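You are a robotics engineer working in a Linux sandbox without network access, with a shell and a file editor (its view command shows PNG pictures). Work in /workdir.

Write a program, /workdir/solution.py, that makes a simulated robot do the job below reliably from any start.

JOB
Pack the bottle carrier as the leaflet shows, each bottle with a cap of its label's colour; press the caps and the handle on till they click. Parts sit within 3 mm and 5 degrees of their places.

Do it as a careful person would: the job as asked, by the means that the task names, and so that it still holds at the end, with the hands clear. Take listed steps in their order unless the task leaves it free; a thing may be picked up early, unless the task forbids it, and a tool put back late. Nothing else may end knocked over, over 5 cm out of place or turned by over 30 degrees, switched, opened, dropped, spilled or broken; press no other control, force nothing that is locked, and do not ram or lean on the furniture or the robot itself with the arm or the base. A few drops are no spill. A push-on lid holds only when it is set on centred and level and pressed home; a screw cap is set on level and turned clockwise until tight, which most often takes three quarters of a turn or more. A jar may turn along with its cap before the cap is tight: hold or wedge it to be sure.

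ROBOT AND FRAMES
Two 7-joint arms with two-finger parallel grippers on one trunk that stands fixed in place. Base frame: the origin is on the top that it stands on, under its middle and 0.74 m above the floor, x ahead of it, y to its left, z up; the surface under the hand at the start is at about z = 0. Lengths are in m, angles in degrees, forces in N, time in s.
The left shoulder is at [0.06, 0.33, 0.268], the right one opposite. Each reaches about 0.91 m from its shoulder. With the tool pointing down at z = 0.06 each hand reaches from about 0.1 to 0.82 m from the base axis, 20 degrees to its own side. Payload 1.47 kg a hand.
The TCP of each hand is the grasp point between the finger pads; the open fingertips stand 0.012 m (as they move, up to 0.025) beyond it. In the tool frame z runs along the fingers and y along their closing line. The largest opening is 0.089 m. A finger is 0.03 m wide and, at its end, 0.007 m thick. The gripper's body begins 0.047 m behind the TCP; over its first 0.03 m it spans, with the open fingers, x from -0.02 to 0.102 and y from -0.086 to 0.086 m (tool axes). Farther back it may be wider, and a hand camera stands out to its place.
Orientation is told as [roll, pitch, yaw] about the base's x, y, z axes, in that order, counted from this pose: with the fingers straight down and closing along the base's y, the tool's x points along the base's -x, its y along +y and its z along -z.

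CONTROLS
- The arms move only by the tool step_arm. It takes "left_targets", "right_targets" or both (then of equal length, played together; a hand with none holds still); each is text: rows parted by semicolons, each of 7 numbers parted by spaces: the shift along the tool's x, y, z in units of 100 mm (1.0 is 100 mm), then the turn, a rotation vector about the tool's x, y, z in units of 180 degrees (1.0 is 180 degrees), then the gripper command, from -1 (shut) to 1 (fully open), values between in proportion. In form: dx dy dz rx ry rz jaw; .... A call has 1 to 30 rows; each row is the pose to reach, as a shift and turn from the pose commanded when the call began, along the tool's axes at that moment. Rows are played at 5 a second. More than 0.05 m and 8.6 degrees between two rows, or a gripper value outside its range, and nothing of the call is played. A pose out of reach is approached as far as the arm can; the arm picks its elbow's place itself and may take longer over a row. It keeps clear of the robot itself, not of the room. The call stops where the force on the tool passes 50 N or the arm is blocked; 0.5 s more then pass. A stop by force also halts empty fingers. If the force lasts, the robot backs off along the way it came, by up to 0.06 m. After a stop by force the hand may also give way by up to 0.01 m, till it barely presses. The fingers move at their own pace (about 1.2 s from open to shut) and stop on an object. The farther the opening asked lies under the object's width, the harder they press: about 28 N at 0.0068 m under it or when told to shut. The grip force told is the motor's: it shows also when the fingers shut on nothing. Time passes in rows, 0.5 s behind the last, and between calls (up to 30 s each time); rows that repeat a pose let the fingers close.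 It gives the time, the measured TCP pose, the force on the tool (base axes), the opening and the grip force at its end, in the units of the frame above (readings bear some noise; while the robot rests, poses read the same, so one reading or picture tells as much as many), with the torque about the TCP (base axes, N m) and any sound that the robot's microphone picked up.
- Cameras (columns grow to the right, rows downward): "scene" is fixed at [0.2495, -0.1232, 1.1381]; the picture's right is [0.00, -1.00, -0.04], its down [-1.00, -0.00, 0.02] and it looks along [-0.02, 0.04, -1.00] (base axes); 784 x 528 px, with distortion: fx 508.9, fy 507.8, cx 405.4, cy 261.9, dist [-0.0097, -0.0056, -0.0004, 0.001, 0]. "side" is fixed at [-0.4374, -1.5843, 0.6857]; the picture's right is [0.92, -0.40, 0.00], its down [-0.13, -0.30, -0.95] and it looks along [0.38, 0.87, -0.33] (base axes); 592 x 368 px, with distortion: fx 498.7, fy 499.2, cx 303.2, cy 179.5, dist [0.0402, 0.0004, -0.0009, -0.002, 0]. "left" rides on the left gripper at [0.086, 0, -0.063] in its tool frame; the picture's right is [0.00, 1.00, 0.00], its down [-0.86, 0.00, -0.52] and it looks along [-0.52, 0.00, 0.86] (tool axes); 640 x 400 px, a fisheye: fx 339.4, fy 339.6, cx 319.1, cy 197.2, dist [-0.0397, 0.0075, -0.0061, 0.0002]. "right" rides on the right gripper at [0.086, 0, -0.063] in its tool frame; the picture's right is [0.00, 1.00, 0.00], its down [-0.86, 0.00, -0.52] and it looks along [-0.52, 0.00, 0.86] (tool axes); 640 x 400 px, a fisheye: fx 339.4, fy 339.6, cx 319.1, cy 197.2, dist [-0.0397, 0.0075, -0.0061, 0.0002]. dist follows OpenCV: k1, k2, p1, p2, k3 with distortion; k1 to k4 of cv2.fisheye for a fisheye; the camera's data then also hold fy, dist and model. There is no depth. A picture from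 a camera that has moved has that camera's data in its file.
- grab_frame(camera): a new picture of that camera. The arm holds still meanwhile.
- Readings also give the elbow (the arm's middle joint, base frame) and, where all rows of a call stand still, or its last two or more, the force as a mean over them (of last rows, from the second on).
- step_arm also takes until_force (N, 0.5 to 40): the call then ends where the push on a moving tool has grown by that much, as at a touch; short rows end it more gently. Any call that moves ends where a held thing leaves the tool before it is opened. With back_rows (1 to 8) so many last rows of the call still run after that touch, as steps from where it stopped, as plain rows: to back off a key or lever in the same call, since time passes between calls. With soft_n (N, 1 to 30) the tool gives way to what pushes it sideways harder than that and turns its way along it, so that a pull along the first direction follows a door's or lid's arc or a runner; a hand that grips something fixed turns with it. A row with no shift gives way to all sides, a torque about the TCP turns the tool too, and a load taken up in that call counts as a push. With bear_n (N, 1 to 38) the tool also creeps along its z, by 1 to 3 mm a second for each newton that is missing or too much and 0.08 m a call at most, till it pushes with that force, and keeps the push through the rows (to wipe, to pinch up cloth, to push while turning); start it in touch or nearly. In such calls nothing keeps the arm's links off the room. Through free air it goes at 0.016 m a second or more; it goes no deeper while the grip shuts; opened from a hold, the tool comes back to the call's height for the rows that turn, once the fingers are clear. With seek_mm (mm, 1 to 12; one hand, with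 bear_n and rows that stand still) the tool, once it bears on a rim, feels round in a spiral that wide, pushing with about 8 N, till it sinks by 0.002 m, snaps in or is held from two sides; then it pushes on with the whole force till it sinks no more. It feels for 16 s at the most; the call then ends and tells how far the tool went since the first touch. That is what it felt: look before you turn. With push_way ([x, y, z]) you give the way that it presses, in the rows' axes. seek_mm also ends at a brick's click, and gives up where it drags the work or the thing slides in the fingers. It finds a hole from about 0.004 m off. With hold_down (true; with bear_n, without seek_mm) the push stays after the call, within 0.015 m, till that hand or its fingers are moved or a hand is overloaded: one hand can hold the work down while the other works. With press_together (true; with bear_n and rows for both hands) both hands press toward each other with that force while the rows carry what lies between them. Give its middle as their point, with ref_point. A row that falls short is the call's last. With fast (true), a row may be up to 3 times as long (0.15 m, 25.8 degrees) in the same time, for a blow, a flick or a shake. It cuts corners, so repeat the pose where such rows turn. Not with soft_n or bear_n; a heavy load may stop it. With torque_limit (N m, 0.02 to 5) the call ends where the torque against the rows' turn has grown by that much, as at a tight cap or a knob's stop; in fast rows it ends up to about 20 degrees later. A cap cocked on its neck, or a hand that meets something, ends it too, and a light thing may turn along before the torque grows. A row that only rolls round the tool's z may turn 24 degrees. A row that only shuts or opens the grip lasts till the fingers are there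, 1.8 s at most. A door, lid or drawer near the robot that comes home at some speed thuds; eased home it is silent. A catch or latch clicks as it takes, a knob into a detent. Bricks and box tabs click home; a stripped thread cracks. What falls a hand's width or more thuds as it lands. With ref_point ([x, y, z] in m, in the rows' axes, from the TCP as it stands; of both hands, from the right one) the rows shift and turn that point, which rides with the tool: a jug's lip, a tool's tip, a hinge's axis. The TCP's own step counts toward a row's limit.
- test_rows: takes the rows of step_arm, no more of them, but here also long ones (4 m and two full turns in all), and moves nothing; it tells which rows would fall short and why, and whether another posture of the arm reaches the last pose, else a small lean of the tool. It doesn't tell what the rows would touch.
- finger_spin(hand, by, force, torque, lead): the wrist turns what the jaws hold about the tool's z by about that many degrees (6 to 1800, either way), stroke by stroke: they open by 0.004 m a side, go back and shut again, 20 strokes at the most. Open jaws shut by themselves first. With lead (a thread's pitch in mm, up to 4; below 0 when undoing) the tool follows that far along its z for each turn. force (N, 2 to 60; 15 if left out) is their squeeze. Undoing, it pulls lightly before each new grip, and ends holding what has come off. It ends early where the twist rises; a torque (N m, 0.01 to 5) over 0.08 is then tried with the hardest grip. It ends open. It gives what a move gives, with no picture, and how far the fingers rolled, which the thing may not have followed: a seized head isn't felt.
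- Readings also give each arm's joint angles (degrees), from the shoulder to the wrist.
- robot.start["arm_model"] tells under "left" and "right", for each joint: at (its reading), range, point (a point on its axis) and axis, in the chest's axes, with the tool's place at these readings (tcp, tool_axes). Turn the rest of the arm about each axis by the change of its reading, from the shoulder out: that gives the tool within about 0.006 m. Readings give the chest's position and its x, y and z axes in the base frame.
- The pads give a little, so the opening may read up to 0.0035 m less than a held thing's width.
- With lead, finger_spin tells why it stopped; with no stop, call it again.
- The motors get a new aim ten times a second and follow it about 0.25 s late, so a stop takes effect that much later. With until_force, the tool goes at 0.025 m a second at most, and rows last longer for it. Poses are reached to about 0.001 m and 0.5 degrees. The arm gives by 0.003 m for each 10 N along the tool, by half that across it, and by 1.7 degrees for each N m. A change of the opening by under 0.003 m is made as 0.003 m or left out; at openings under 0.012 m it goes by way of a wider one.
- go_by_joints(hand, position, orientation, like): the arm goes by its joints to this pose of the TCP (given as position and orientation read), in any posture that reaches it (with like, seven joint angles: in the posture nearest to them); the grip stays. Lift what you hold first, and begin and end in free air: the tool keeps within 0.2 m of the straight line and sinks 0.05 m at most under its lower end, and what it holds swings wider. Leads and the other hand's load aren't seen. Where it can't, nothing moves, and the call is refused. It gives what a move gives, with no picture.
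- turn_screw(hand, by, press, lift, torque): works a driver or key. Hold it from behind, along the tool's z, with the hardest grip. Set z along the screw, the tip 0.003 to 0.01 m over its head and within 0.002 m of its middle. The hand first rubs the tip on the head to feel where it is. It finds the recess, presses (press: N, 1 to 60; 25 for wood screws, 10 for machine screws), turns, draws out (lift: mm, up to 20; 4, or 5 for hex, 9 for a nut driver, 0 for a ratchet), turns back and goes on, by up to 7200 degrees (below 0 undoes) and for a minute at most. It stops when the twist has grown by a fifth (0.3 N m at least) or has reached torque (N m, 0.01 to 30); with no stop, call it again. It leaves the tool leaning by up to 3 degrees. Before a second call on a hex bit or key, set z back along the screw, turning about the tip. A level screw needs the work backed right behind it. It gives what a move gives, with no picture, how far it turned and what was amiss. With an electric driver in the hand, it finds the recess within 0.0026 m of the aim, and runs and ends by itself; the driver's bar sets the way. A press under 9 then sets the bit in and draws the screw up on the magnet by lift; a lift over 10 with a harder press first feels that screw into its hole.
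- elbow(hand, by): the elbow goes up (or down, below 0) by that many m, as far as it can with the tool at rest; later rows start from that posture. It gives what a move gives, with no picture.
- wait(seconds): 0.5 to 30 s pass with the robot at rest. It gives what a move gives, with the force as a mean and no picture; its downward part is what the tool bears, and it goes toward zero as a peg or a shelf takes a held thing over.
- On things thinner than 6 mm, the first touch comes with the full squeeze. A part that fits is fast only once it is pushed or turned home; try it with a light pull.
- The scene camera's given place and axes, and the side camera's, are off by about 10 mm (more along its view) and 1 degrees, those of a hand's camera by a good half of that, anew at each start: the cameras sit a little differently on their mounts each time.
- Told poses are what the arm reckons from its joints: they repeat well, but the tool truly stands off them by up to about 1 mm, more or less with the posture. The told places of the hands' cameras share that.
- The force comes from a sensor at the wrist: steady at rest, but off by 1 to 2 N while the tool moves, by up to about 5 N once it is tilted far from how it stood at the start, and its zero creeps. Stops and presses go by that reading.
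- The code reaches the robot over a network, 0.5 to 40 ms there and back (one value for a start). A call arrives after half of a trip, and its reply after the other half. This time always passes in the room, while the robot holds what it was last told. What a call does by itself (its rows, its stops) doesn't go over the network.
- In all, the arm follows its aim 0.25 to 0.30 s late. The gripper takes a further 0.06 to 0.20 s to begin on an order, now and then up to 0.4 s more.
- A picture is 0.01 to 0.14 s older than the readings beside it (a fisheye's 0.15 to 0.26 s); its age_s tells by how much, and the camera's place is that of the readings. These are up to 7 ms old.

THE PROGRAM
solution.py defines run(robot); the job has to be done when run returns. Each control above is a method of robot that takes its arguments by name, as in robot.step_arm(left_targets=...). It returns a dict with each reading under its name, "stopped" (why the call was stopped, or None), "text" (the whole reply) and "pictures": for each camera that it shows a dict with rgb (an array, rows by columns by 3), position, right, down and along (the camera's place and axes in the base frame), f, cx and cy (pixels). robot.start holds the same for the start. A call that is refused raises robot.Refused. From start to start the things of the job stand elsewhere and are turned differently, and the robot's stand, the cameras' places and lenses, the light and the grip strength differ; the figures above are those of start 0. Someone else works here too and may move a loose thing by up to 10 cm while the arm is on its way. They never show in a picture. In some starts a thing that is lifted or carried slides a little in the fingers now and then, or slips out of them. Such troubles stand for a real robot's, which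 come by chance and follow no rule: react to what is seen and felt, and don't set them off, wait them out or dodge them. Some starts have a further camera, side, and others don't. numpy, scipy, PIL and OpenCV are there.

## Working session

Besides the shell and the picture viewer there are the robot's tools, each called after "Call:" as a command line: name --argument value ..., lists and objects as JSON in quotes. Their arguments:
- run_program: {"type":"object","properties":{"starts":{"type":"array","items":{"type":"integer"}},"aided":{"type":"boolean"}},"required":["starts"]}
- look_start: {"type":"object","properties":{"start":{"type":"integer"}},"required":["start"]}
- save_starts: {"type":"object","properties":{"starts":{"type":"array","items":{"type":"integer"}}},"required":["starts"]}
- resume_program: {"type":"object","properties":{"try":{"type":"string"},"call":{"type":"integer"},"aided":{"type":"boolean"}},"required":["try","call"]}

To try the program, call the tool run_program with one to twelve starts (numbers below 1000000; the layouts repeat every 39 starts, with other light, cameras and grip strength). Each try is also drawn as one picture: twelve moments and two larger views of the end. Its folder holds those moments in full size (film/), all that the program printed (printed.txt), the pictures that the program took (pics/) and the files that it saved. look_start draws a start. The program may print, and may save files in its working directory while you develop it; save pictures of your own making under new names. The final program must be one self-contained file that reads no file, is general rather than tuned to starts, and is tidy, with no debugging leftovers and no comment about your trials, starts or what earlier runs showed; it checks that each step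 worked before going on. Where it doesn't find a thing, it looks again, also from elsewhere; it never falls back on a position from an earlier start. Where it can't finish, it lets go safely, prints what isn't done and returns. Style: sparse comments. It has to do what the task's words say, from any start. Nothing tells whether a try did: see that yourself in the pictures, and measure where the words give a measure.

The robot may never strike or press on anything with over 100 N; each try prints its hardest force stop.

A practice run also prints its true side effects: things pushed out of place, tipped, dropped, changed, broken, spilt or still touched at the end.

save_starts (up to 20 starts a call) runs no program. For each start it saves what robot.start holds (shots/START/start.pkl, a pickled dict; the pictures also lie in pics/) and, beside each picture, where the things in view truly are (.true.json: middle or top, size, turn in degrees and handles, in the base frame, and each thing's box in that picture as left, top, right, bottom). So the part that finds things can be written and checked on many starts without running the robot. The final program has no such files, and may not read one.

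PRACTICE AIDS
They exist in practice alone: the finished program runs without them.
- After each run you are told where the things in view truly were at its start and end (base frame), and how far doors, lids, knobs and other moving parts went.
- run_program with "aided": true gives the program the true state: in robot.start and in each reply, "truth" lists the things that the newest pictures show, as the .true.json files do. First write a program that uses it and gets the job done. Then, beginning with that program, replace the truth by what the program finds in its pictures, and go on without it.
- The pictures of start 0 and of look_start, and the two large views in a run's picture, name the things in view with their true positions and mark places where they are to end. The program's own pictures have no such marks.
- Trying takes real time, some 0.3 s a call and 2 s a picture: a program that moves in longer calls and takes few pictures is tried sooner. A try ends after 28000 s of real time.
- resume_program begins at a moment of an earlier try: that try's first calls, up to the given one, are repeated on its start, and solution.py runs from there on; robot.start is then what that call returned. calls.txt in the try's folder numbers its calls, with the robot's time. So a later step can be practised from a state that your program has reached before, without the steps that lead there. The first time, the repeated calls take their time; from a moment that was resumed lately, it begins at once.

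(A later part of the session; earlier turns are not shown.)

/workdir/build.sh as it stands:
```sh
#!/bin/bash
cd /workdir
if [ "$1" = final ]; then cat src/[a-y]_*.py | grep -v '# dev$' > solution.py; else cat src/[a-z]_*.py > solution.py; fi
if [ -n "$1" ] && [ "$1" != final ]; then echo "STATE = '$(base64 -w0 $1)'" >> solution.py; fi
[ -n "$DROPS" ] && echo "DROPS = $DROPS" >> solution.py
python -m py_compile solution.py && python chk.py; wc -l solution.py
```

```bash
cd /workdir; ./build.sh; cat src/a_geom.py src/b_vision.py src/c_shapes.py
```

```text
unused U in surface
unused across in divider_shape
unused lean in route
unused uv in colour_order
unused x in colour_order
unused on_top in free_spots
unused cloud in free_spots
unused ok in look
2156 solution.py
"""Packs the bottle carrier: dividers, bottles, caps and handle, in the leaflet's order."""
import collections
import copy
import functools
import heapq
import itertools

import cv2
import numpy as np
from scipy.spatial.transform import Rotation

HANDS = ("left", "right")
DOWN = np.diag([-1.0, 1.0, -1.0])
EX, EY, EZ = np.eye(3)


# ---------------------------------------------------------------- poses

def unit(v):
    return v / (np.linalg.norm(v, axis=-1, keepdims=True) + 1e-12)


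def circle(n):
    a = np.linspace(0, 2 * np.pi, n, endpoint=False)
    return np.stack([np.cos(a), np.sin(a), 0 * a], 1)


def pose(p=(0, 0, 0), R=None):
    T = np.eye(4)
    T[:3, 3] = p
    if R is not None:
        T[:3, :3] = R
    return T


def shift(x=0.0, y=0.0, z=0.0):
    return pose((x, y, z))


def turn(axis, degrees):
    return pose(R=Rotation.from_rotvec(np.radians(degrees) * np.asarray(axis)).as_matrix())


def planar(x, y, yaw=0.0, z=0.0):
    return shift(x, y, z) @ turn(EZ, yaw)


def inv(T):
    return pose(-T[:3, :3].T @ T[:3, 3], T[:3, :3].T)


def apply(T, P):
    return np.asarray(P, float) @ T[:3, :3].T + T[:3, 3]


def to_vec(T):
    return np.r_[T[:3, 3], Rotation.from_matrix(T[:3, :3]).as_rotvec()]


def from_vec(v):
    return pose(v[:3], Rotation.from_rotvec(v[3:]).as_matrix())


def twist(F):
    """Maps a small motion of the frame F to the same motion in the frame that F is told in."""
    R = F[:3, :3]
    return np.block([[R, np.cross(F[:3, 3], R.T).T], [np.zeros((3, 3)), R]])


def yaw_of(T):
    return np.degrees(np.arctan2(T[1, 0], T[0, 0]))


def apart(A, B):
    """Distance in m and angle in degrees between two poses."""
    v = to_vec(inv(A) @ B)
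    return np.linalg.norm(v[:3]), np.degrees(np.linalg.norm(v[3:]))


def blend(A, B, s):
    return A @ from_vec(s * to_vec(inv(A) @ B))


def read_pose(reply, hand):
    R = Rotation.from_euler("xyz", reply[hand + "_orientation"], degrees=True).as_matrix()
    return pose(reply[hand + "_position"], R @ DOWN)


def angles_of(T):
    return Rotation.from_matrix(T[:3, :3] @ DOWN).as_euler("xyz", degrees=True).tolist()


# ---------------------------------------------------------------- solids

class Box:
    def __init__(self, x, y, z, skin, bevel=0.0):
        lo, hi = np.sort([x, y, z], axis=1).T
        self.mid, self.half = (lo + hi) / 2, (hi - lo) / 2
        self.skin, self.bevel = skin, bevel

    def depth(self, eye, rays):
        """How far along each ray it is hit."""
        k = 1 / np.where(np.abs(rays) < 1e-9, 1e-9, rays)
        mid, half = (self.mid - eye) * k, np.abs(self.half * k)
        near, far = (mid - half).max(-1), (mid + half).min(-1)
        return np.where((near < far) & (near > 0), near, np.inf)

    def distance(self, P):
        d = np.abs(P - self.mid) - self.half
        return np.linalg.norm(np.maximum(d, 0), axis=-1) + np.minimum(d.max(-1), 0)

    def surface(self, step):
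        """Points of the surface, with outward normals as long as the area they stand for."""
        out = []
        for a, s in itertools.product(range(3), (-1, 1)):
            n = np.maximum(np.ceil(2 * self.half / step), 1).astype(int)
            ticks = [(np.arange(k) + 0.5) * 2 / k - 1 for k in n]
            ticks[a] = [s]
            P = np.array(list(itertools.product(*ticks))) * self.half + self.mid
            area = 4 * self.half.prod() / self.half[a] / len(P)
            out.append(np.stack([P, 0 * P + s * area * np.eye(3)[a]]))
        return np.concatenate(out, 1)

    def cloud(self, step):
        """Points of the surface, edges included."""
        ticks = [np.linspace(-1, 1, 2 + int(2 * h / step)) for h in self.half]
        P = np.stack(np.meshgrid(*ticks), -1).reshape(-1, 3)
        return P[np.abs(P).max(1) > 0.999] * self.half + self.mid

    def outline(self, eye, step):
        """Points of the silhouette, with its tangents and outward normals."""
        out, core, rel = [], self.half - self.bevel, eye - self.mid
        for a, b, c in ((0, 1, 2), (1, 2, 0), (2, 0, 1)):
            for sb, sc in itertools.product((-1, 1), repeat=2):
                if (sb * rel[b] > core[b]) == (sc * rel[c] > core[c]):
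                    continue
                n = max(1, int(2 * core[a] / step))
                P = np.zeros((n, 3))
                P[:, a] = (np.arange(n) + 0.5 - n / 2) * 2 * core[a] / n
                P[:, b], P[:, c] = sb * core[b], sc * core[c]
                T = np.tile(np.eye(3)[a], (n, 1))
                N = unit(np.cross(T, P - rel))
                N *= np.sign(sb * N[:, b] + sc * N[:, c])[:, None]
                out.append(np.stack([self.mid + P + self.bevel * N, T, N]))
        return np.concatenate(out, 1) if out else np.zeros((3, 0, 3))


class Rod:
    """An upright cylinder."""

    def __init__(self, r, z, skin, bevel=0.0, x=0.0):
        self.mid = np.array([x, 0, (z[0] + z[1]) / 2])
        self.half = np.array([r, r, abs(z[1] - z[0]) / 2])
        self.skin, self.bevel = skin, bevel

    def depth(self, eye, rays):
        e = eye - self.mid
        a = (rays[..., :2] ** 2).sum(-1) + 1e-12
        b = rays[..., :2] @ e[:2] / a
        disc = b * b - (e[:2] @ e[:2] - self.half[0] ** 2) / a
        root = np.sqrt(np.maximum(disc, 0))
        k = 1 / np.where(np.abs(rays[..., 2]) < 1e-9, 1e-9, rays[..., 2])
        near = np.maximum(-b - root, -e[2] * k - np.abs(self.half[2] * k))
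        far = np.minimum(-b + root, -e[2] * k + np.abs(self.half[2] * k))
        return np.where((disc > 0) & (near < far) & (near > 0), near, np.inf)

    def distance(self, P):
        Q = P - self.mid
        side = np.hypot(Q[..., 0], Q[..., 1]) - self.half[0]
        end = np.abs(Q[..., 2]) - self.half[2]
        return np.hypot(np.maximum(side, 0), np.maximum(end, 0)) + np.minimum(np.maximum(side, end), 0)

    def surface(self, step):
        r, h = self.half[0], self.half[2]
        U, n = circle(max(8, int(2 * np.pi * r / step))), int(np.ceil(2 * h / step))
        out = [(r * U + EZ * h * (2 * i + 1 - n) / n, U * 4 * np.pi * r * h / n / len(U)) for i in range(n)]
        out += [(k * r * U + s * h * EZ, 0 * U + s * EZ * np.pi * r * r / 2 / len(U))
                for s in (-1, 1) for k in (0.5, 0.87)]
        P, N = np.concatenate(out, 1)
        return np.stack([P + self.mid, N])

    def cloud(self, step):
        rim = self.half[0] * circle(max(8, int(2 * np.pi * self.half[0] / step)))
        heights = np.linspace(-1, 1, 2 + int(2 * self.half[2] / step)) * self.half[2]
        return np.concatenate([rim + z * EZ for z in heights] + [rim / 2 + heights[-1] * EZ]) + self.mid

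    def outline(self, eye, step):
        r, h, rel = self.half[0] - self.bevel, self.half[2] - self.bevel, eye - self.mid
        out_way = circle(max(12, int(2 * np.pi * r / step)))
        rows = []
        for s in (-1, 1):
            U = out_way[(out_way @ rel > r) != (s * rel[2] > h)]
            rows.append((r * U + s * h * EZ, np.cross(EZ, U), U + s * EZ))
        away = np.hypot(rel[0], rel[1])
        if away > r:
            n = max(1, int(2 * h / step))
            for s in (-1, 1):
                b = np.arctan2(rel[1], rel[0]) + s * np.arccos(r / away)
                U = np.tile([np.cos(b), np.sin(b), 0], (n, 1))
                rows.append((r * U + np.outer((np.arange(n) + 0.5 - n / 2) * 2 * h / n, EZ), U * 0 + EZ, U))
        P, T, U = (np.concatenate(v) for v in zip(*rows))
        N = unit(np.cross(T, P - rel))
        N *= np.sign((N * U).sum(1))[:, None]
        return np.stack([self.mid + P + self.bevel * N, T, N])


class Ring(Rod):
    """The border of a round mark on a level face; or of a band round a rod, at its top (1) or foot (-1)."""

    def __init__(self, r, z, skin, border=0):
        super().__init__(r, (z, z + 1e-5), skin)
        self.border = border

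    def outline(self, eye, step):
        U = circle(max(16, int(2 * np.pi * self.half[0] / step)))
        U = U[U @ unit((eye - self.mid) * (1, 1, 0)) > 0.5] if self.border else U
        P, T = self.mid + self.half[0] * U, np.cross(EZ, U)
        N = unit(np.cross(T, P - eye))
        return np.stack([P, T, N * np.sign((N * (self.border * EZ if self.border else U)).sum(1))[:, None]])


class Hole(Ring):
    """The border of a round hole in a level face."""

    def __init__(self, r, x, z, skin):
        super().__init__(r, z, skin)
        self.mid[0] = x

    def outline(self, eye, step):
        P, T, N = super().outline(eye, step)
        return np.stack([P, T, -N])


# ---------------------------------------------------------------- cameras

LENS = shift(0.0859, 0.0, -0.0638) @ turn(EY, -31.165) @ turn(EZ, 90)


class Guess:
    """A pose that is being estimated, with what is known about it beforehand."""

    def __init__(self, T, spread):
        self.T = T.copy()
        self.expect(spread)

    def expect(self, spread, frame=np.eye(4)):
        """Spread in m and degrees, along the axes of a frame that is told in the pose's own; zero fixes an axis."""
        root = twist(inv(frame)) / np.maximum(np.r_[spread[:3], np.radians(spread[3:])], 1e-7)[:, None]
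        self.prior, self.info = self.T.copy(), root.T @ root


def ramp(v, lo, hi):
    return np.clip((v - lo) / (hi - lo), 0, 1)


def balance(rgb):
    """The picture in units of the colour of the green table top."""
    v = cv2.blur(rgb, (5, 5))[::4, ::4].reshape(-1, 3) + 1
    tone = np.log(v[:, ::2] / v[:, 1:2])
    greenish = (tone < (-0.02, 0)).all(1) & (tone > (-0.4, -0.5)).all(1) & (v[:, 1] > 40)
    top = greenish if greenish.sum() > 50 else np.ones(len(v), bool)
    for width in (0.1, 0.06):
        off = np.linalg.norm(tone - np.median(tone[top], 0), axis=1)
        top = top & (off <= max(width, np.percentile(off[top], 20)))
    r, b = np.exp(np.median(tone[top], 0))
    return rgb / (np.array([r, 1, b]) * np.percentile(v[top, 1], 65)).astype(np.float32)


def classify(image):
    """How much each pixel looks like each material."""
    v = cv2.GaussianBlur(image, (0, 0), 0.8) + 0.05
    r, b, light = np.log(v[..., 0] / v[..., 1]), np.log(v[..., 2] / v[..., 1]), v.max(-1)
    lit = ramp(light, 0.12, 0.25)
    red = ramp(r + 1.5 * b, 0.45, 0.7) * ramp(r, 0.42, 0.6) * lit
    grey = ramp(np.hypot(r - 0.15, b - 0.17), 0.22, 0.12) * ramp(r + b, 0.1, 0.2)
    return {
        "table": ramp(np.hypot(r, b), 0.16, 0.08) * ramp(r + b, 0.2, 0.1) * ramp(light, 0.25, 0.45),
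        "red": red,
        "blue": ramp(b - r, 0.2, 0.4) * ramp(b, 0.22, 0.38) * lit,
        "green": ramp(r + b, -0.11, -0.25) * ramp(r, 0.32, 0.22) * lit,
        "wood": ramp(r - b, 0.25, 0.45) * ramp(r, 0.2, 0.3) * (1 - red) * lit,
        "paper": grey * ramp(light, 0.8, 1.2),
        "ink": ramp(r - b, 0.1, 0.2) * ramp(r, 0.18, 0.26) + ramp(np.hypot(r, b), 0.3, 0.45) * (r < 0.18),
        "black": ramp(light, 0.85, 0.6),
    }


class Shot:
    """One picture. Its camera stands at base @ error @ lens @ mount."""

    def __init__(self, pic, mount, hand=None, tool=None, gap=0.0):
        self.image = balance(np.asarray(pic["rgb"], np.float32)[..., :3])
        self.looks = classify(self.image)
        self.size = np.array(self.image.shape[1::-1])
        self.f = np.array([pic["f"], pic.get("fy", pic["f"])])
        self.c = np.array([pic["cx"], pic["cy"]])
        self.k = np.r_[np.asarray(pic.get("dist", []), float), np.zeros(5)][:5]
        self.fisheye = pic.get("model") == "fisheye"
        self.hand, self.gap, self.mount = hand, gap, mount
        self.lens = LENS if hand else np.eye(4)
        u, _, v = np.linalg.svd(np.stack([pic["right"], pic["down"], pic["along"]], 1))
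        self.base = tool if hand else pose(pic["position"], u @ v)
        self.error = Guess(np.eye(4), (0.0005,) * 3 + (0.1,) * 3)

    @property
    def tool(self):
        return self.base @ self.error.T

    @property
    def camera(self):
        return self.tool @ self.lens @ self.mount.T

    def pixel(self, X):
        """Pixels of points given in the camera's frame."""
        k = self.k
        if self.fisheye:
            r = np.hypot(X[..., 0], X[..., 1]) + 1e-12
            t = np.minimum(np.arctan2(r, X[..., 2]), 1.45)
            q = t * t
            m = X[..., :2] * (t * (1 + q * (k[0] + q * (k[1] + q * (k[2] + q * k[3])))) / r)[..., None]
        else:
            m = X[..., :2] / np.maximum(X[..., 2:], 1e-3)
            q = np.minimum((m * m).sum(-1, keepdims=True), 2.0)
            m = m * (1 + q * (k[0] + q * (k[1] + q * k[4])) + 2 * (m @ k[[3, 2]])[..., None]) + q * k[[3, 2]]
        return m * self.f + self.c

    def project(self, P):
        return self.pixel(apply(inv(self.camera), P))

    def rays(self, uv):
        """Directions of pixels in the base frame."""
        m = (np.asarray(uv, float) - self.c) / self.f
        d = np.linalg.norm(m, axis=-1, keepdims=True) + 1e-12
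        t, k = d.copy(), self.k
        for _ in range(6):
            q = t * t
            t = d / (1 + q * (k[0] + q * (k[1] + (q * (k[2] + q * k[3]) if self.fisheye else 0))))
        t = t if self.fisheye else np.arctan(t)
        return np.concatenate([m / d * np.sin(t), np.cos(t)], -1) @ self.camera[:3, :3].T

    def on_plane(self, uv, z):
        d, eye = self.rays(uv), self.camera[:3, 3]
        return eye + d * (z - eye[2]) / np.minimum(d[..., 2:], -1e-3)

    def inside(self, uv, margin=0):
        ok = ((uv > margin) & (uv < self.size - 1 - margin)).all(-1)
        return ok & (np.linalg.norm((uv - self.c) / self.f, axis=-1) < 1.0) if self.fisheye else ok


def sample(image, uv):
    """Bilinear samples at uv of any shape."""
    flat = uv.reshape(-1, 2).astype(np.float32)
    n = len(flat)
    flat = np.r_[flat, np.zeros((-n % 1024 + 1024 * (n == 0), 2), np.float32)].reshape(-1, 1024, 2)
    out = cv2.remap(image, flat, None, cv2.INTER_LINEAR, borderMode=cv2.BORDER_REPLICATE)
    return out.reshape((-1,) + image.shape[2:])[:n].reshape(uv.shape[:-1] + image.shape[2:])


# ---------------------------------------------------------------- the parts, each standing on z = 0

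RIM, FLOOR, POST, PEG, PEG_X = 0.072, 0.008, 0.166, 0.178, 0.086
CELL_X, CELL_Y = 0.049, 0.0245
HALF = {"long": 0.0735, "short": 0.049}
HEIGHT = {"long": 0.06, "short": 0.06, "bottle": 0.125, "cap": 0.027, "handle": 0.016}
RACK = (("short", -0.04), ("short", 0.0), ("long", 0.04))
COLOURS = ("green", "red", "blue")


def both(v):
    return -v, v


def carrier_shape():
    parts = [Box(both(0.079), both(0.0545), (0, RIM), "wood", 0.0005)]
    for s in (-1, 1):
        parts += [Box((s * 0.079, s * 0.093), both(0.013), (0, POST), "wood", 0.0015),
                  Rod(0.004, (POST, PEG), "wood", 0.0008, s * PEG_X)]
    return parts


def divider_shape(kind, y=0.0, z=0.0):
    half, across = HALF[kind], (y - 0.0025, y + 0.0025)
    low, high = (z, z + 0.03), (z + 0.03, z + 0.06)
    if kind == "long":
        spans = [(both(half), low), ((-half, -0.0275), high), (both(0.0215), high), ((0.0275, half), high)]
    else:
        spans = [(both(half), high), ((-half, -0.003), low), ((0.003, half), low)]
    return [Box(x, across, up, "wood", 0.0004) for x, up in spans]


def rack_shape(slots=()):
    parts = [Box(both(0.018), both(0.057), (0, FLOOR), "wood")]
    parts += [Box(both(0.018), (y - 0.011, y + 0.011), (FLOOR, 0.022), "wood") for _, y in RACK]
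    return parts + [part for kind, y in slots for part in divider_shape(kind, y, FLOOR)]


def bottle_shape(colour, lying):
    """From above, a standing bottle shows its cork and a lying one its white band."""
    return [Rod(0.021, (0, 0.021), None, 0.001), Rod(0.021, (0.021, 0.048), "paper" if lying else None, 0.001),
            Rod(0.021, (0.048, 0.074), colour, 0.001),
            Rod(0.019, (0.074, 0.081), colour, 0.002), Rod(0.015, (0.081, 0.092), None, 0.003),
            Ring(0.021, 0.021, colour, 1), Ring(0.021, 0.0485, colour, -1), Ring(0.017, 0.083, colour, 1),
            Rod(0.0095, (0.092, 0.125), None, 0.001), Ring(0.007, 0.125, None if lying else "wood")]


def leaflet_shape():
    """The sheet in its own plane: x to the reader's right, y up the page."""
    parts = [Box(both(0.21), (0, 0.3), (-0.003, 0), "paper")]
    for x, y, wide, high in [(0.107, 0.048, 0.047, 0.034), (-0.102, 0.045, 0.02, 0.025)] + [
            (x, y, 0.016, 0.011) for x in (-0.152, -0.051, 0.05, 0.15) for y in (0.127, 0.215)]:
        parts.append(Box((x - wide, x + wide), (y - high, y + high), (-0.001, 0.0002), "ink"))
    return parts


def tip(gap):
    """How far the fingertips stand beyond the grasp point."""
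    return np.sqrt(0.055 ** 2 - (gap / 2 - 0.009) ** 2) - 0.0324


def finger_shape(gap):
    parts, end = [], tip(gap)
    for s in (-1, 1):
        for x, y, z, skin in ((0.0146, (0, 0.002), (-0.04, 0.0003), "black"),
                              (0.015, (0.002, 0.007), (-0.043, 0), "black"),
                              (0.0083, (0.006, 0.0132), (-0.043, -0.0102), "black"),
                              (0.02, (0, 0.018), (-0.07, -0.029), None),
                              (0.012, (0, 0.05), (-0.07, -0.038), None)):
            parts.append(Box(both(x), s * (gap / 2 + np.array(y)), end + np.array(z), skin))
    return parts


@functools.lru_cache
def shape(kind, colour=None, lying=False):
    if kind in HALF:
        return divider_shape(kind)
    return {"carrier": carrier_shape, "rack": lambda: rack_shape(RACK), "leaflet": leaflet_shape,
            "bottle": lambda: bottle_shape(colour, lying),
            "cap": lambda: [Rod(0.012, (0, 0.027), colour, 0.0008)],
            "handle": lambda: [Box(both(0.1), both(0.012), (0, 0.016), "wood", 0.0003),
                               *(Hole(0.0042, x, 0.016, "wood") for x in both(PEG_X))]}[kind]()


LEAN, TIP = turn(EX, 60), turn(EY, 90)
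Rest = collections.namedtuple("Rest", "T width low low_next")


@functools.lru_cache
def rests_of(kind):
    """The ways to rest on the table: standing, then each tipped a quarter turn about y from the one before.

    With each go its width along y, and how low the fingertips may be before and after it is tipped back."""
    rests = [Rest(LEAN if kind == "leaflet" else np.eye(4), 0, 0, 0)]
    if kind == "cap":
        rests += [Rest(shift(-0.0135, 0, 0.012) @ TIP, 0.024, 0.002, 0.002),
                  Rest(shift(z=0.027) @ TIP @ TIP, 0.024, 0.002, 0.002)]
    if kind == "bottle":
        rests += [Rest(shift(-0.065, 0, 0.021) @ TIP, 0.019, 0.007, 0.104)]
    if kind in HALF:
        rests += [Rest(shift(-0.03, 0, HALF[kind]) @ TIP, 0.005, 2 * HALF[kind] - 0.035, 0.03),
                  Rest(shift(0, -0.03, 0.0025) @ TIP @ turn(EZ, 90) @ TIP, 0.06, 0.0008, 2 * HALF[kind] - 0.04)]
    return rests


@functools.lru_cache
def samples_of(parts):
    """Points and normals of the outer surface, by skin."""
    found = {}
    for part in parts:
        P, N = part.surface(max(0.009, np.sort(part.half)[1] / 3.5))
        bare = np.all([p.distance(P + 1e-4 * unit(N)) > 0 for p in parts], 0)
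        if part.skin and not getattr(part, "border", 0) and not isinstance(part, Hole):
            found.setdefault(part.skin, []).append(np.stack([P, N])[:, bare])
    return {skin: np.concatenate(v, 1).astype(np.float32) for skin, v in found.items()}


class Thing:
    """A part and its place: in the base frame, or in the tool frame of the hand that holds it."""

    def __init__(self, kind, colour=None, T=np.eye(4), parts=None, hand=None):
        self.kind, self.colour, self.hand, self.own_parts = kind, colour, hand, parts
        self.place = Guess(T, (0,) * 6)
        self.packed = []
        self.merit = 0.0

    @property
    def parts(self):
        return self.own_parts or shape(self.kind, self.colour, not self.hand and abs(self.T[2, 2]) < 0.3)

    @property
    def samples(self):
        return samples_of(tuple(self.parts))

    def cloud(self):
        P = np.concatenate([p.cloud(0.015 if p.half.max() > 0.12 else 0.006) for p in self.parts])
        return P[(np.abs(P[:, :2]) > (0.07, 0.046)).any(1)] if self.kind == "carrier" else P

    def at(self, T):
        """The same thing in another place."""
        other = copy.copy(self)
        other.place = Guess(T, (0,) * 6)
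        return other

    def __str__(self):
        return f"{self.colour} {self.kind}" if self.colour else self.kind + " divider" * (self.kind in HALF)

    @property
    def T(self):
        return self.place.T

    @property
    def tipped(self):
        """By how many quarter turns it is off standing."""
        return int(np.argmax([rest.T[2, :3] @ self.T[2, :3] for rest in rests_of(self.kind)]))

    @property
    def middle(self):
        return apply(self.T, self.cloud).mean(0)

    @property
    def contents(self):
        return [t.at(self.T @ t.T) for t in self.packed]

    def seen_from(self, shot):
        """Its pose in the frame of the picture's camera."""
        return inv(shot.lens @ shot.mount.T if self.hand else shot.camera) @ self.T

    def depth(self, shot, rays):
        back = inv(self.seen_from(shot))
        rays = rays @ back[:3, :3].T
        return np.min([p.depth(back[:3, 3], rays) for p in self.parts], 0)
```

```bash
cd /workdir; cat src/d_fit.py src/e_find.py src/f_reach.py
```

```text
# ---------------------------------------------------------------- fitting outlines to pictures

CHANNEL = {"wood": (1, -1, 0), "red": (1, -1, 0), "blue": (-0.6, -0.7, 1.3), "green": (-1.2, 2.4, -1.2),
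           "paper": (0.5, -0.5, 0.5), "black": (-0.3, -0.3, -0.3)}
SLOPE = np.array([[1, 2, 3, 2, 0, -2, -3, -2, -1]], np.float32) / 16


def in_the_way(shot, others, X):
    """Which points of the camera's frame are hidden behind the hand or other things."""
    far = np.linalg.norm(X, axis=-1)
    rays, hidden = X / far[..., None], np.zeros(far.shape, bool)
    for other in others:
        hidden |= other.depth(shot, rays) < far - 0.002
    return hidden


def outline_of(shot, thing, others):
    """The visible outline in the camera's frame: points, tangents, normals and their skins."""
    C = thing.seen_from(shot)
    eye = inv(C)[:3, 3]
    step = 3.0 * max(min(p.distance(eye) for p in thing.parts), 0.03) / shot.f[0]
    found, skins, marks = [], [], []
    for part in thing.parts:
        if part.skin not in CHANNEL:
            continue
        P, T, N = part.outline(eye, step)
        keep, mark = np.ones(len(P), bool), isinstance(part, Ring)
        beside = unit(P - eye + N * np.linalg.norm(P - eye, axis=1, keepdims=True) * 2.5 / shot.f[0])
        for other in thing.parts:
            keep &= other.depth(eye, beside) > (np.linalg.norm(P - eye, axis=1) - 0.002 if mark else 9)
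        found.append(np.stack([apply(C, P), T @ C[:3, :3].T, N @ C[:3, :3].T])[:, keep])
        skins += [part.skin] * keep.sum()
        marks += [mark] * keep.sum()
    X, T, N = np.concatenate(found, 1)
    keep = shot.inside(shot.pixel(X), 5) & (X[:, 2] > 0.01)
    others = [o for o in others if o is not thing] + thing.contents
    for side in (-2.5, 2.5):
        beside = X + N * side * X[:, 2:] / shot.f[0]
        keep[keep] = ~in_the_way(shot, others, beside[keep])
    alike = [o for o in others if o.parts[0].skin and o.parts[0].skin == thing.parts[0].skin]
    rim = keep & ~np.array(marks, bool)
    keep[rim] = ~in_the_way(shot, alike, 99 * beside[rim])
    return X[keep], T[keep], N[keep], np.array(skins, str)[keep]


def edges_of(shot, thing, others, reach):
    """For each outline point: its place, its normal in the picture, and the edge found along that."""
    X, T, N, skins = outline_of(shot, thing, others)
    uv = shot.pixel(X)
    along = unit(shot.pixel(X + 1e-4 * T) - uv)
    out = along[:, ::-1] * (1, -1)
    out *= np.sign(((shot.pixel(X + 1e-4 * N) - uv) * out).sum(1))[:, None]
    k = np.arange(-reach - 3, reach + 3.1, 0.5)
    line = uv[:, None] + k[:, None] * out[:, None]
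    colour = sum(sample(shot.image, line + a * along[:, None]) for a in (-1, 0, 1)) / 3
    drop = np.zeros(line.shape[:2], np.float32)
    for skin in set(skins):
        rows = skins == skin
        slope = cv2.filter2D(colour[rows] @ np.float32(CHANNEL[skin]), -1, SLOPE)
        like = sample(shot.looks[skin], line[rows])
        drop[rows] = slope * (0.3 + 0.7 * np.roll(like, 4, 1)) * (1 - 0.7 * np.roll(like, -5, 1))
    i, j = np.arange(len(X)), (drop[:, 6:-6] * (1 - 0.4 * (k[6:-6] / reach) ** 2)).argmax(1) + 6
    a, b, c = drop[i, j - 1], drop[i, j], drop[i, j + 1]
    offset = k[j] + 0.25 * np.clip((a - c) / np.minimum(a - 2 * b + c, -1e-6), -2, 2)
    light = np.where(skins == "black", 1, np.clip(colour[i, j - 4].max(-1), 0.25, 1))
    return X, out, uv + offset[:, None] * out, ramp(b / light, 0.025, 0.09)


def fit(views, free, reaches=(8, 4, 2.5)):
    """Adjusts the free guesses till outlines lie on edges. A view is (shot, thing, what may hide it).

    Returns for each view the share of the outline that lies on an edge, and the outline's length in points."""
    at = {id(g): slice(6 * i, 6 * i + 6) for i, g in enumerate(free)}
    for reach in reaches:
        found = []
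        for shot, thing, others in views:
            X, out, edge, trust = edges_of(shot, thing, others, reach)
            found.append((apply(inv(thing.seen_from(shot)), X), out, edge, trust))
        for scale in np.array([0.6, 0.4, 0.25, 0.2]) * reach:
            H, slope, shares = np.zeros((6 * len(free),) * 2), np.zeros(6 * len(free)), []
            for g in free:
                H[at[id(g)], at[id(g)]] = g.info
                slope[at[id(g)]] = g.info @ to_vec(inv(g.prior) @ g.T)
            for (shot, thing, _), (P, out, edge, trust) in zip(views, found):
                C = thing.seen_from(shot)
                X = apply(C, P)
                uv = shot.pixel(X)
                miss = ((uv - edge) * out).sum(1)
                pull = np.stack([((shot.pixel(X + 1e-5 * e) - uv) * out).sum(1) for e in np.eye(3)], 1) / 1e-5
                pull = np.c_[pull, np.cross(X, pull)]
                links = [(thing.place, twist(C)), (shot.mount, -np.eye(6))]
                if not thing.hand:
                    links.append((shot.error, -twist(inv(shot.lens @ shot.mount.T))))
                J = np.zeros((len(X), len(slope)))
                for g, link in links:
                    if id(g) in at:
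                        J[:, at[id(g)]] = pull @ link
                weight = trust / (1 + (miss / scale) ** 2) ** 2 / max(1.0, scale) ** 2
                H += J.T @ (J * weight[:, None])
                slope += J.T @ (miss * weight)
                near = np.abs(miss) < np.maximum(1.2, 0.0004 * shot.f[0] / np.linalg.norm(X, axis=1))
                shares.append(((trust * near).sum() / max(len(X), 1), len(X)))
            move = np.linalg.solve(H, -slope)
            for g in free:
                g.T = g.T @ from_vec(move[at[id(g)]])
    spread = np.linalg.inv(H)
    for g in free:
        g.cover = spread[at[id(g)], at[id(g)]]
    return shares


def end_line(shot, divider, x):
    """Points of the camera's frame, that far beyond the corner of a divider's near end that stands out in the picture."""
    C, half = divider.seen_from(shot), HALF[divider.kind]
    return apply(C, np.outer(half + x, EX) + EZ * HEIGHT[divider.kind] * (inv(C)[0, 3] < half))


def sight_end(shot, divider, others):
    """The camera and the divider's near end, in the frame that the divider is told in; None unless it shows clearly."""
    X = end_line(shot, divider, np.arange(-0.025, 0.03, 0.0001))
    uv = shot.pixel(X + np.outer((-0.001, 0, 0.001), divider.seen_from(shot)[:3, 1])[:, None])
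    colour = sample(shot.image, uv).mean(0) + 0.05
    tone = np.log(colour[:, 0] / colour[:, 1])
    level = np.convolve(tone, np.ones(20) / 20, "valid")
    inner, outer = level[:-40], level[40:]
    k = (np.minimum(inner, 0.4) - 2 * np.abs(outer)).argmax()
    if inner[k] < 0.2 or abs(outer[k]) > 0.12 or in_the_way(shot, others, 9 * X[k + 10:k + 50]).any():
        return None
    end = X[k + (tone[k:k + 60] > (inner[k] + outer[k]) / 2).sum()]
    return apply(divider.T @ inv(divider.seen_from(shot)), [0 * EZ, end])


def by_end(divider, sighting):
    """The divider's pose, moved lengthwise so that its near end lies on the line of sight."""
    if sighting is None:
        return divider.T
    (eye, end), half = apply(inv(divider.T), sighting), HALF[divider.kind]
    z = HEIGHT[divider.kind] * (eye[0] < half)
    return divider.T @ shift(eye[0] + (end - eye)[0] * (z - eye[2]) / (end - eye)[2] - half)


def fingers_in(shot):
    return Thing("fingers", parts=finger_shape(shot.gap), hand=shot.hand)


# ---------------------------------------------------------------- finding things

SEARCH = {  # kind: grid in m, turn that brings it back to itself, step of turn, height of its colour
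    "leaflet": (0.025, 360, 10, 0.0), "carrier": (0.014, 180, 12, 0.04), "rack": (0.01, 360, 12, 0.04),
    "handle": (0.008, 180, 6, 0.012), "bottle": (0.005, 0, 0, 0.068), "cap": (0.005, 0, 0, 0.017),
    "long": (0.008, 180, 10, 0.03), "short": (0.008, 180, 10, 0.03)}
AGAINST = {"wood": {"table": 1}, "green": {"table": 0.4}, "red": {"table": 1}, "blue": {"table": 1},
           "paper": {"table": 1, "wood": 1}, "ink": {"table": 1, "paper": 0.5}, "black": {"table": 1}}


def evidence_of(shot, skin):
    return shot.looks[skin] - sum(k * shot.looks[other] for other, k in AGAINST[skin].items())


def agreement(shot, thing, poses):
    """For each pose, how well the picture has the thing's colours there: from -1 to 1."""
    C, scores = (inv(shot.camera) @ poses).astype(np.float32), []
    for skin, (P, N) in thing.samples.items():
        evidence, parts = evidence_of(shot, skin), []
        for chunk in np.array_split(C, 1 + len(C) * len(P) // 300000):
            back = chunk[:, :3, :3].transpose(0, 2, 1)
            X = P @ back + chunk[:, None, :3, 3]
            weight = np.maximum(-((N @ back) * unit(X)).sum(-1), 0)
            uv = shot.pixel(X)
            value = sample(evidence, uv) * (shot.inside(uv) & (X[..., 2] > 0))
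            parts.append((weight * value).sum(1) / (weight.sum(1) + 1e-12))
        scores.append(np.concatenate(parts))
    return np.mean(scores, 0)


def sight_of(shot, thing, others):
    """The share of a thing that should be in plain view; of that, how much shows bare table and how much its colours."""
    C, rows, match = thing.seen_from(shot), [], []
    for skin, (P, N) in thing.samples.items():
        X = apply(C, P)
        area, uv = np.maximum(-(N @ C[:3, :3].T * unit(X)).sum(1), 0), shot.pixel(X)
        seen = shot.inside(uv) & (X[:, 2] > 0) & (area > 0)
        seen[seen] = ~in_the_way(shot, [o for o in others if o is not thing], X[seen])
        bare = seen.copy()
        bare[seen] = ~in_the_way(shot, thing.contents, X[seen])
        rows.append((area.sum(), area[seen].sum(), area[bare].sum(), area[bare] @ sample(shot.looks["table"], uv[bare])))
        if bare.any():
            match.append(area[bare] @ sample(evidence_of(shot, skin), uv[bare]) / area[bare].sum())
    whole, seen, bare, table = np.sum(rows, 0) + 1e-12
    return seen / whole, table / bare, np.mean(match) if match else 0.0


def on_table(spots, rest):
    """Poses for rows of x, y and yaw."""
    T = np.tile(np.eye(4), (len(spots), 1, 1))
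    c, s = np.cos(np.radians(spots[:, 2])), np.sin(np.radians(spots[:, 2]))
    T[:, 0, 0], T[:, 0, 1], T[:, 1, 0], T[:, 1, 1], T[:, :2, 3] = c, -s, s, c, spots[:, :2]
    return T @ rest


def best_spots(shot, thing, seeds, count):
    """The poses near the seeds, resting as the thing does, that suit the picture best; each with its agreement."""
    (grid, period, step, _), rest = SEARCH[thing.kind], thing.T
    if abs(rest[2, 2]) < 0.1:
        period, step = 360, step or 15
    cells = np.unique(np.round(seeds[:, :2] / grid), axis=0) * grid
    if not len(cells):
        return []
    yaws = np.arange(0, period, step) if period else np.zeros(1)
    spots = np.c_[np.repeat(cells, len(yaws), 0), np.tile(yaws, len(cells))]
    score, picked = agreement(shot, thing, on_table(spots, rest)), []
    while len(picked) < count and score.max() > 0.15:
        picked.append(spots[score.argmax()])
        turned = np.abs((spots[:, 2] - picked[-1][2] + period / 2) % max(period, 1) - period / 2)
        score[(np.linalg.norm(spots[:, :2] - picked[-1][:2], axis=1) < 4 * grid) & (turned <= 3 * step)] = -1
    if not picked:
        return []
    spots, around = np.array(picked), np.array(list(itertools.product((0, -1, 1), repeat=3)))
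    for size in (0.6, 0.4, 0.3, 0.15):
        trial = spots[:, None] + around * (grid, grid, step) * size
        score = agreement(shot, thing, on_table(trial.reshape(-1, 3), rest)).reshape(len(spots), -1)
        spots = trial[np.arange(len(spots)), score.argmax(1)]
    return sorted(zip(score.max(1), on_table(spots, rest)), key=lambda found: -found[0])


@functools.lru_cache(4)
def table_in(shot):
    """A test for whether spots lie on the part of the table that the picture shows."""
    top = cv2.morphologyEx((shot.looks["table"] > 0.7).astype(np.uint8), cv2.MORPH_OPEN, np.ones((7, 7)))
    v, u = np.nonzero(top[::4, ::4])
    P = shot.on_plane(4.0 * np.c_[u, v], 0.0)[:, :2]
    P = P[np.hypot(*P.T) < 1.3]
    if len(P) < 20:
        return lambda Q: np.zeros(len(Q), bool)
    hull = cv2.convexHull(np.float32(P))[:, 0]
    out = unit(np.roll(hull, -1, 0) - hull)[:, ::-1] * (1, -1)
    return lambda Q: (Q[:, :2] @ out.T < (hull * out).sum(1)).all(1) & (np.hypot(Q[:, 0], Q[:, 1]) < 1.1)


def resting(thing, side=0.01, degrees=5.0, up=0.0, lean=0.0):
    """Lets a fit move a thing over the table, and no more than is given off it."""
    thing.place.expect((side, side, up, lean, lean, degrees), pose(R=thing.T[:3, :3].T))
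    return thing.place


def open_end_up(shot, cap):
    """A cap's inside is much darker than the table round it; its closed end is not."""
    middle = apply(cap.T, (0, 0, HEIGHT["cap"] / 2)) * (1, 1, 0)
    top, table = (np.median(sample(shot.image, shot.project(middle + P)).max(1))
                  for P in (0.004 * circle(8) + HEIGHT["cap"] * EZ, 0.03 * circle(16)))
    return top < table * {"green": 0.6, "red": 1.0, "blue": 0.9}[cap.colour]


def settle(shot, thing, others):
    """Fits a thing that rests on the table; gives its merit, how well the picture bears it out, from 0 to 1."""
    size = shot.f[0] * SEARCH[thing.kind][0] / np.linalg.norm(thing.seen_from(shot)[:3, 3])
    reaches = (int(np.clip(size, 5, 14)), 4, 2)
    share, length = fit([(shot, thing, others)], [resting(thing)], reaches)[0]
    seen, _, match = sight_of(shot, thing, others)
    plain = share > 0.3 and length > 12 and seen > (0.3 if length > 90 and not thing.colour else 0.6)
    thing.merit = share * match * plain
    if thing.kind == "cap" and thing.tipped != 1 and open_end_up(shot, thing) != (thing.tipped == 2):
        thing.merit /= 2
    return thing.merit


def overlaps(thing, others):
    P = apply(thing.T, np.r_[thing.cloud[::3], [part.mid for part in thing.parts]])
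    return any(clearance(o.parts, o.T, P) < -0.004 for o in others if not o.hand)


def clearance(parts, T, cloud):
    """How far these solids, at the pose T, stay from the points."""
    P = apply(inv(T), cloud)
    lo, hi = np.min([p.mid - p.half for p in parts], 0), np.max([p.mid + p.half for p in parts], 0)
    P = P[((P > lo - 0.03) & (P < hi + 0.03)).all(1)]
    return min(p.distance(P).min() for p in parts) if len(P) else 0.03


def seeds_for(shot, model, height, others, near):
    """Spots on the table where the model's colour shows and no known thing accounts for it."""
    v, u = np.nonzero(shot.looks["table" if model.kind == "leaflet" else model.colour or "wood"][::2, ::2] > 0.6)
    uv = 2.0 * np.c_[u, v]
    seeds = shot.on_plane(uv[shot.inside(uv, 25 if model.kind == "cap" else 0)], height)
    seeds = seeds[np.unique(np.round(seeds[:, :2] / SEARCH[model.kind][0] * 2), axis=0, return_index=True)[1]]
    seeds = seeds[table_in(shot)(seeds) & (np.linalg.norm(seeds - near[0], axis=1) < near[1])]
    seeds = seeds[~in_the_way(shot, others, 9 * apply(inv(shot.camera), seeds))]
    return (seeds[:, None] + 0.014 * np.r_[circle(6), [0 * EZ]]).reshape(-1, 3) if model.kind == "bottle" else seeds


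def from_above(shot, P):
    """Whether the camera looks steeply enough at these points to tell what stands there from what lies."""
    return unit(shot.camera[:3, 3] - P)[..., 2] > 0.75


def find(shot, model, others, near, most=1, fallen=False, least=0.27):
    """Things like the model in a picture, within near (a point and a distance); others are known things."""
    tried, found = [], []
    for k, rest in enumerate(rests_of(model.kind)[:None if fallen else 1]):
        height = apply(rest.T, model.cloud)[:, 2].mean() if k else SEARCH[model.kind][3]
        seeds = seeds_for(shot, model, height, others, near)
        seeds = seeds[from_above(shot, seeds)] if k else seeds
        for score, T in best_spots(shot, model.at(rest.T), seeds, 3 + 2 * most):
            thing = model.at(T)
            if score > 0.25 and not overlaps(thing, others):
                beside = [t for t in tried if t.merit > 0.4 and not overlaps(thing, [t])]
                if settle(shot, thing, others + beside) > least and table_in(shot)(thing.T[None, :3, 3])[0]:
                    tried.append(thing)
    for thing in sorted(tried, key=lambda t: -t.merit):
        if len(found) < most and not overlaps(thing, found):
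            found.append(thing)
    return found


# ---------------------------------------------------------------- room for the arms

FLIP = turn(EX, 180)
SHOULDER = {"left": np.array([0.06, 0.33, 0.268]), "right": np.array([0.06, -0.33, 0.268])}
OVER = 0.2  # what is carried passes this high
APART = 0.17  # between the middles of the two arms
PITCHES = (0, -10, 10, -20, 20, -30, 30, 40)
OPEN = 0.015  # how much wider than a part the fingers stand
Grip = collections.namedtuple("Grip", "along low width")  # low: how far down a part the fingertips go
GRIP = {"long": Grip([0.039], 0.038, 0.005), "short": Grip([0.025], 0.04, 0.005), "bottle": Grip([0], 0.1045, 0.019),
        "cap": Grip([0], 0.008, 0.024), "handle": Grip([0.028, 0.06, -0.06], 0.003, 0.024)}
Hold = collections.namedtuple("Hold", "cost G width")  # G: the tool's pose in the frame of the part


def fixtures(hand):
    """The robot's mast and the feet of its arms, as that hand meets them."""
    found = [Thing("mast", parts=[Rod(0.053, (0, 0.08), None), Box((-0.12, 0.072), both(0.031), (0.08, 0.1), None)]),
             Thing("pole", T=shift(z=0.1) @ turn(EY, -22), parts=[Rod(0.02, (0, 0.6), None)])]
    for side, p in SHOULDER.items():
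        foot = [Rod(0.065, (0, 0.015), None), Rod(0.05, (0, 0.17), None), Box((-0.1, 0), both(0.03), (0, 0.05), None),
                Rod(0.055 if side == hand else 0.11, (0.17, 0.33), None)]
        found.append(Thing("foot", T=shift(*p[:2]), parts=foot))
    return found


@functools.lru_cache
def hand_shape(gap):
    """The room that a hand takes, with its way back along the tool."""
    end, half = tip(gap) + 0.0024, gap / 2
    spans = [(both(0.015), (s * half, s * (half + wide)), end - back)
             for s in (-1, 1) for wide, back in ((0.007, 0), (0.0135, 0.012))]
    spans += [(both(0.012), both(half + 0.025), end - 0.036), (both(0.008), both(half + 0.05), end - 0.046),
              (both(0.025), both(0.05), -0.044), (both(0.038), both(0.05), -0.075),
              ((-0.057, 0), both(0.017), -0.078), ((0.069, 0.108), both(0.018), -0.046),
              ((0, 0.1), both(0.018), -0.07), (both(0.045), both(0.05), -0.14)]
    return [Box(x, y, (z, -0.3), None) for x, y, z in spans]


def holds_for(kind, tipped):
    """The ways to hold a part as it rests; a fallen one so that the hand can tip it back."""
    if not tipped:
        grip = GRIP[kind]
        for (rank, along), pitch in itertools.product(enumerate(grip.along), PITCHES):
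            a = np.radians(pitch)
            up = grip.low + 0.008 * np.cos(a) + (0.008 if kind == "bottle" else 0.015) * abs(np.sin(a))
            G = shift(along, 0, up) @ FLIP @ turn(EY, pitch) @ shift(z=0.008 - tip(grip.width))
            yield Hold(abs(pitch) / 20 + 1.5 * rank, G, grip.width)
        return
    rest = rests_of(kind)[tipped]
    foot = apply(rest.T, Thing(kind).cloud)[:, 0].min()
    for lean, side in itertools.product((30, 45, 60, 15, 0), (1, -1)):
        a = np.radians(lean)
        ends = shift(foot + rest.low_next + 0.015 * np.cos(a), 0, rest.low + 0.015 * np.sin(a))
        tool = ends @ turn(EZ, 90 - 90 * side) @ FLIP @ turn(EY, -side * lean) @ shift(z=-tip(rest.width))
        upright = 90 - lean if side > 0 else lean - 90
        yield Hold(lean / 60 + 3 * (not -35 < upright < 65), inv(rest.T) @ tool, rest.width)


def copies(kind, T):
    """The poses in which a thing at T looks the same and has the same side up."""
    poses = [T @ turn(EZ, a) for a in range(0, 360, 15 if kind in ("bottle", "cap") else 180)]
    return [F for F in poses if F[2, :3] @ T[2, :3] > 0.99]


def bearing(hand, T):
    """A tool pose as radius, azimuth and height about the shoulder, the wrist's turn and the tool's pitch."""
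    d = T[:2, 3] - SHOULDER[hand][:2]
    azimuth, yaw = np.degrees([np.arctan2(d[1], d[0]), np.arctan2(T[0, 1], -T[1, 1])])
    pitch = np.degrees(np.arctan2(T[2, 0], -T[2, 2]))
    return np.array([np.hypot(*d), azimuth, T[2, 3], (yaw - azimuth + 180) % 360 - 180, pitch])


def at_bearing(hand, r, azimuth, z, wrist=0.0, pitch=0.0):
    return shift(*SHOULDER[hand][:2]) @ turn(EZ, azimuth) @ planar(r, 0, wrist, z) @ FLIP @ turn(EY, pitch)


def limbs(hand, T):
    """About where the wrist and the raised elbow are, from the shoulder."""
    behind = T[:3, 3] - 0.247 * T[:3, 2] - SHOULDER[hand]
    out = unit(behind * (1, 1, 0))
    wrist = behind - 0.076 * unit(out - T[:3, 2] * (out @ T[:3, 2]))
    d = np.linalg.norm(wrist)
    rise = np.arctan2(wrist[2], wrist @ out) + np.arccos(np.clip((d * d - 0.0346) / (0.5954 * d), -1, 1))
    return wrist, 0.298 * (np.cos(rise) * out + np.sin(rise) * EZ)


def bones(hand, T):
    """Points along an arm: five down to the wrist, then five on the hand."""
    wrist, elbow = limbs(hand, T)
    arm = SHOULDER[hand] + [elbow / 2, elbow, (2 * elbow + wrist) / 3, (elbow + 2 * wrist) / 3, wrist]
    return np.r_[arm, apply(T, [(0, 0, -0.24), (0, 0, -0.15), (0, 0, -0.06), (0, 0, 0.03), (0.1, 0, -0.06)])]


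def spacing(A, B):
    return np.linalg.norm(A[:, None] - B, axis=-1).min()


def strain(hand, T):
    """How awkward a pose is for an arm: from 0, and infinite out of reach."""
    r, azimuth, _, wrist, _ = bearing(hand, T)
    span = np.linalg.norm(limbs(hand, T)[0])
    if not 0.108 < span < 0.643 or abs(wrist) > 165 or abs(azimuth) > 135 or r < 0.095:
        return np.inf
    return (0.5 * (wrist / 120) ** 2 + 4 * ramp(abs(wrist), 125, 165) + 1.5 * ramp(span, 0.18, 0.108)
            + 1.5 * ramp(span, 0.59, 0.643) + ramp(abs(azimuth), 90, 135))


def cheapest(options, extra):
    """Yields (cost, option) from the cheapest on; extra gives a further cost that is slow to work out."""
    heap = [(cost, i, False, option) for i, (cost, option) in enumerate(options) if np.isfinite(cost)]
    heapq.heapify(heap)
    while heap:
        cost, i, whole, option = heapq.heappop(heap)
        if whole:
            yield cost, option
        elif np.isfinite(cost := cost + extra(option)):
            heapq.heappush(heap, (cost, i, True, option))


class Room:
    """What one arm has to keep clear of."""

    def __init__(self, hand, things, wall):
        self.hand, self.wall = hand, wall
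        self.goods = np.concatenate([np.zeros((1, 3))] + [apply(t.T, t.cloud) for t in things])
        self.cloud = np.concatenate([self.goods] + [apply(t.T, t.cloud) for t in fixtures(hand)])

    def free(self, poses, gap, load=None):
        """The least clearance of the hand and its load over these poses."""
        lo, hi = np.min(poses, 0)[:3, 3], np.max(poses, 0)[:3, 3]
        cloud = self.cloud[((self.cloud > lo - (0.22, 0.22, 0.16)) & (self.cloud < hi + (0.22, 0.22, 0.4))).all(1)]
        least, hand = 0.03, hand_shape(round(gap, 3))
        for T in poses:
            lowest = min(apply(T, box.mid)[2] - np.abs(T[2, :3]) @ box.half for box in hand)
            least = min(least, clearance(hand, T, cloud), lowest + 0.004)
            if load:
                least = min(least, clearance(load.parts, T @ load.T, cloud))
            if abs(T[2, 0]) > 0.7:
                forearm = bones(self.hand, T)[2:6]
                least = min(least, spacing(forearm, self.goods) - 0.07, forearm[:, 2].min() - 0.06)
        return least

    def off_wall(self, T):
        points = bones(self.hand, T)
        sideways = unit(np.cross(EZ, points[4] - SHOULDER[self.hand])) @ self.wall[:3, 1]
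        thickness = 0.055 + abs(sideways) * np.r_[0.05, 0.085, 0.11, 0.11, 0.07, np.zeros(5)]
        return (-apply(inv(self.wall), points)[:, 1] - thickness).min()

    def strain(self, T):
        """Adds the nearness of the wall and of the other arm's shoulder."""
        off_wall = self.off_wall(T)
        off_shoulder = spacing(bones(self.hand, T)[:, :2], SHOULDER[self.hand][:2] * (1, -1))
        if off_wall < -0.035 or off_shoulder < 0.16:
            return np.inf
        return strain(self.hand, T) + 4 * ramp(off_wall, 0.04, -0.035) + 4 * ramp(off_shoulder, 0.26, 0.18)

    def visits(self, ways, gap, costs=itertools.repeat(0)):
        """Yields (cost, way) for the straight ways (pose above, pose at the work) that the hand can go."""
        def risk(way):
            straight = np.allclose(unit(way[1][:3, 3] - way[0][:3, 3]), way[1][:3, 2], atol=0.02)
            room = self.free([blend(*way, s) for s in ((1,) if straight else (1, 0.85, 0.7, 0.5, 0.25, 0))], gap)
            return np.inf if room < 0.001 else 4 * ramp(room, 0.006, 0.001) + ramp(room, 0.02, 0.006)

        return cheapest([(cost + max(map(self.strain, way)), way) for way, cost in zip(ways, costs)], risk)


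def way_down(T, lift):
    return shift(z=lift) @ T, T


def way_to_take(thing, G):
    """Along the tool to a standing part, straight down to a fallen one; from where it is lifted clear."""
    T, lift = thing.T @ G, OVER - apply(thing.T, thing.cloud)[:, 2].min()
    return way_down(T, lift) if thing.tipped else (T @ shift(z=lift / T[2, 2]), T)
```

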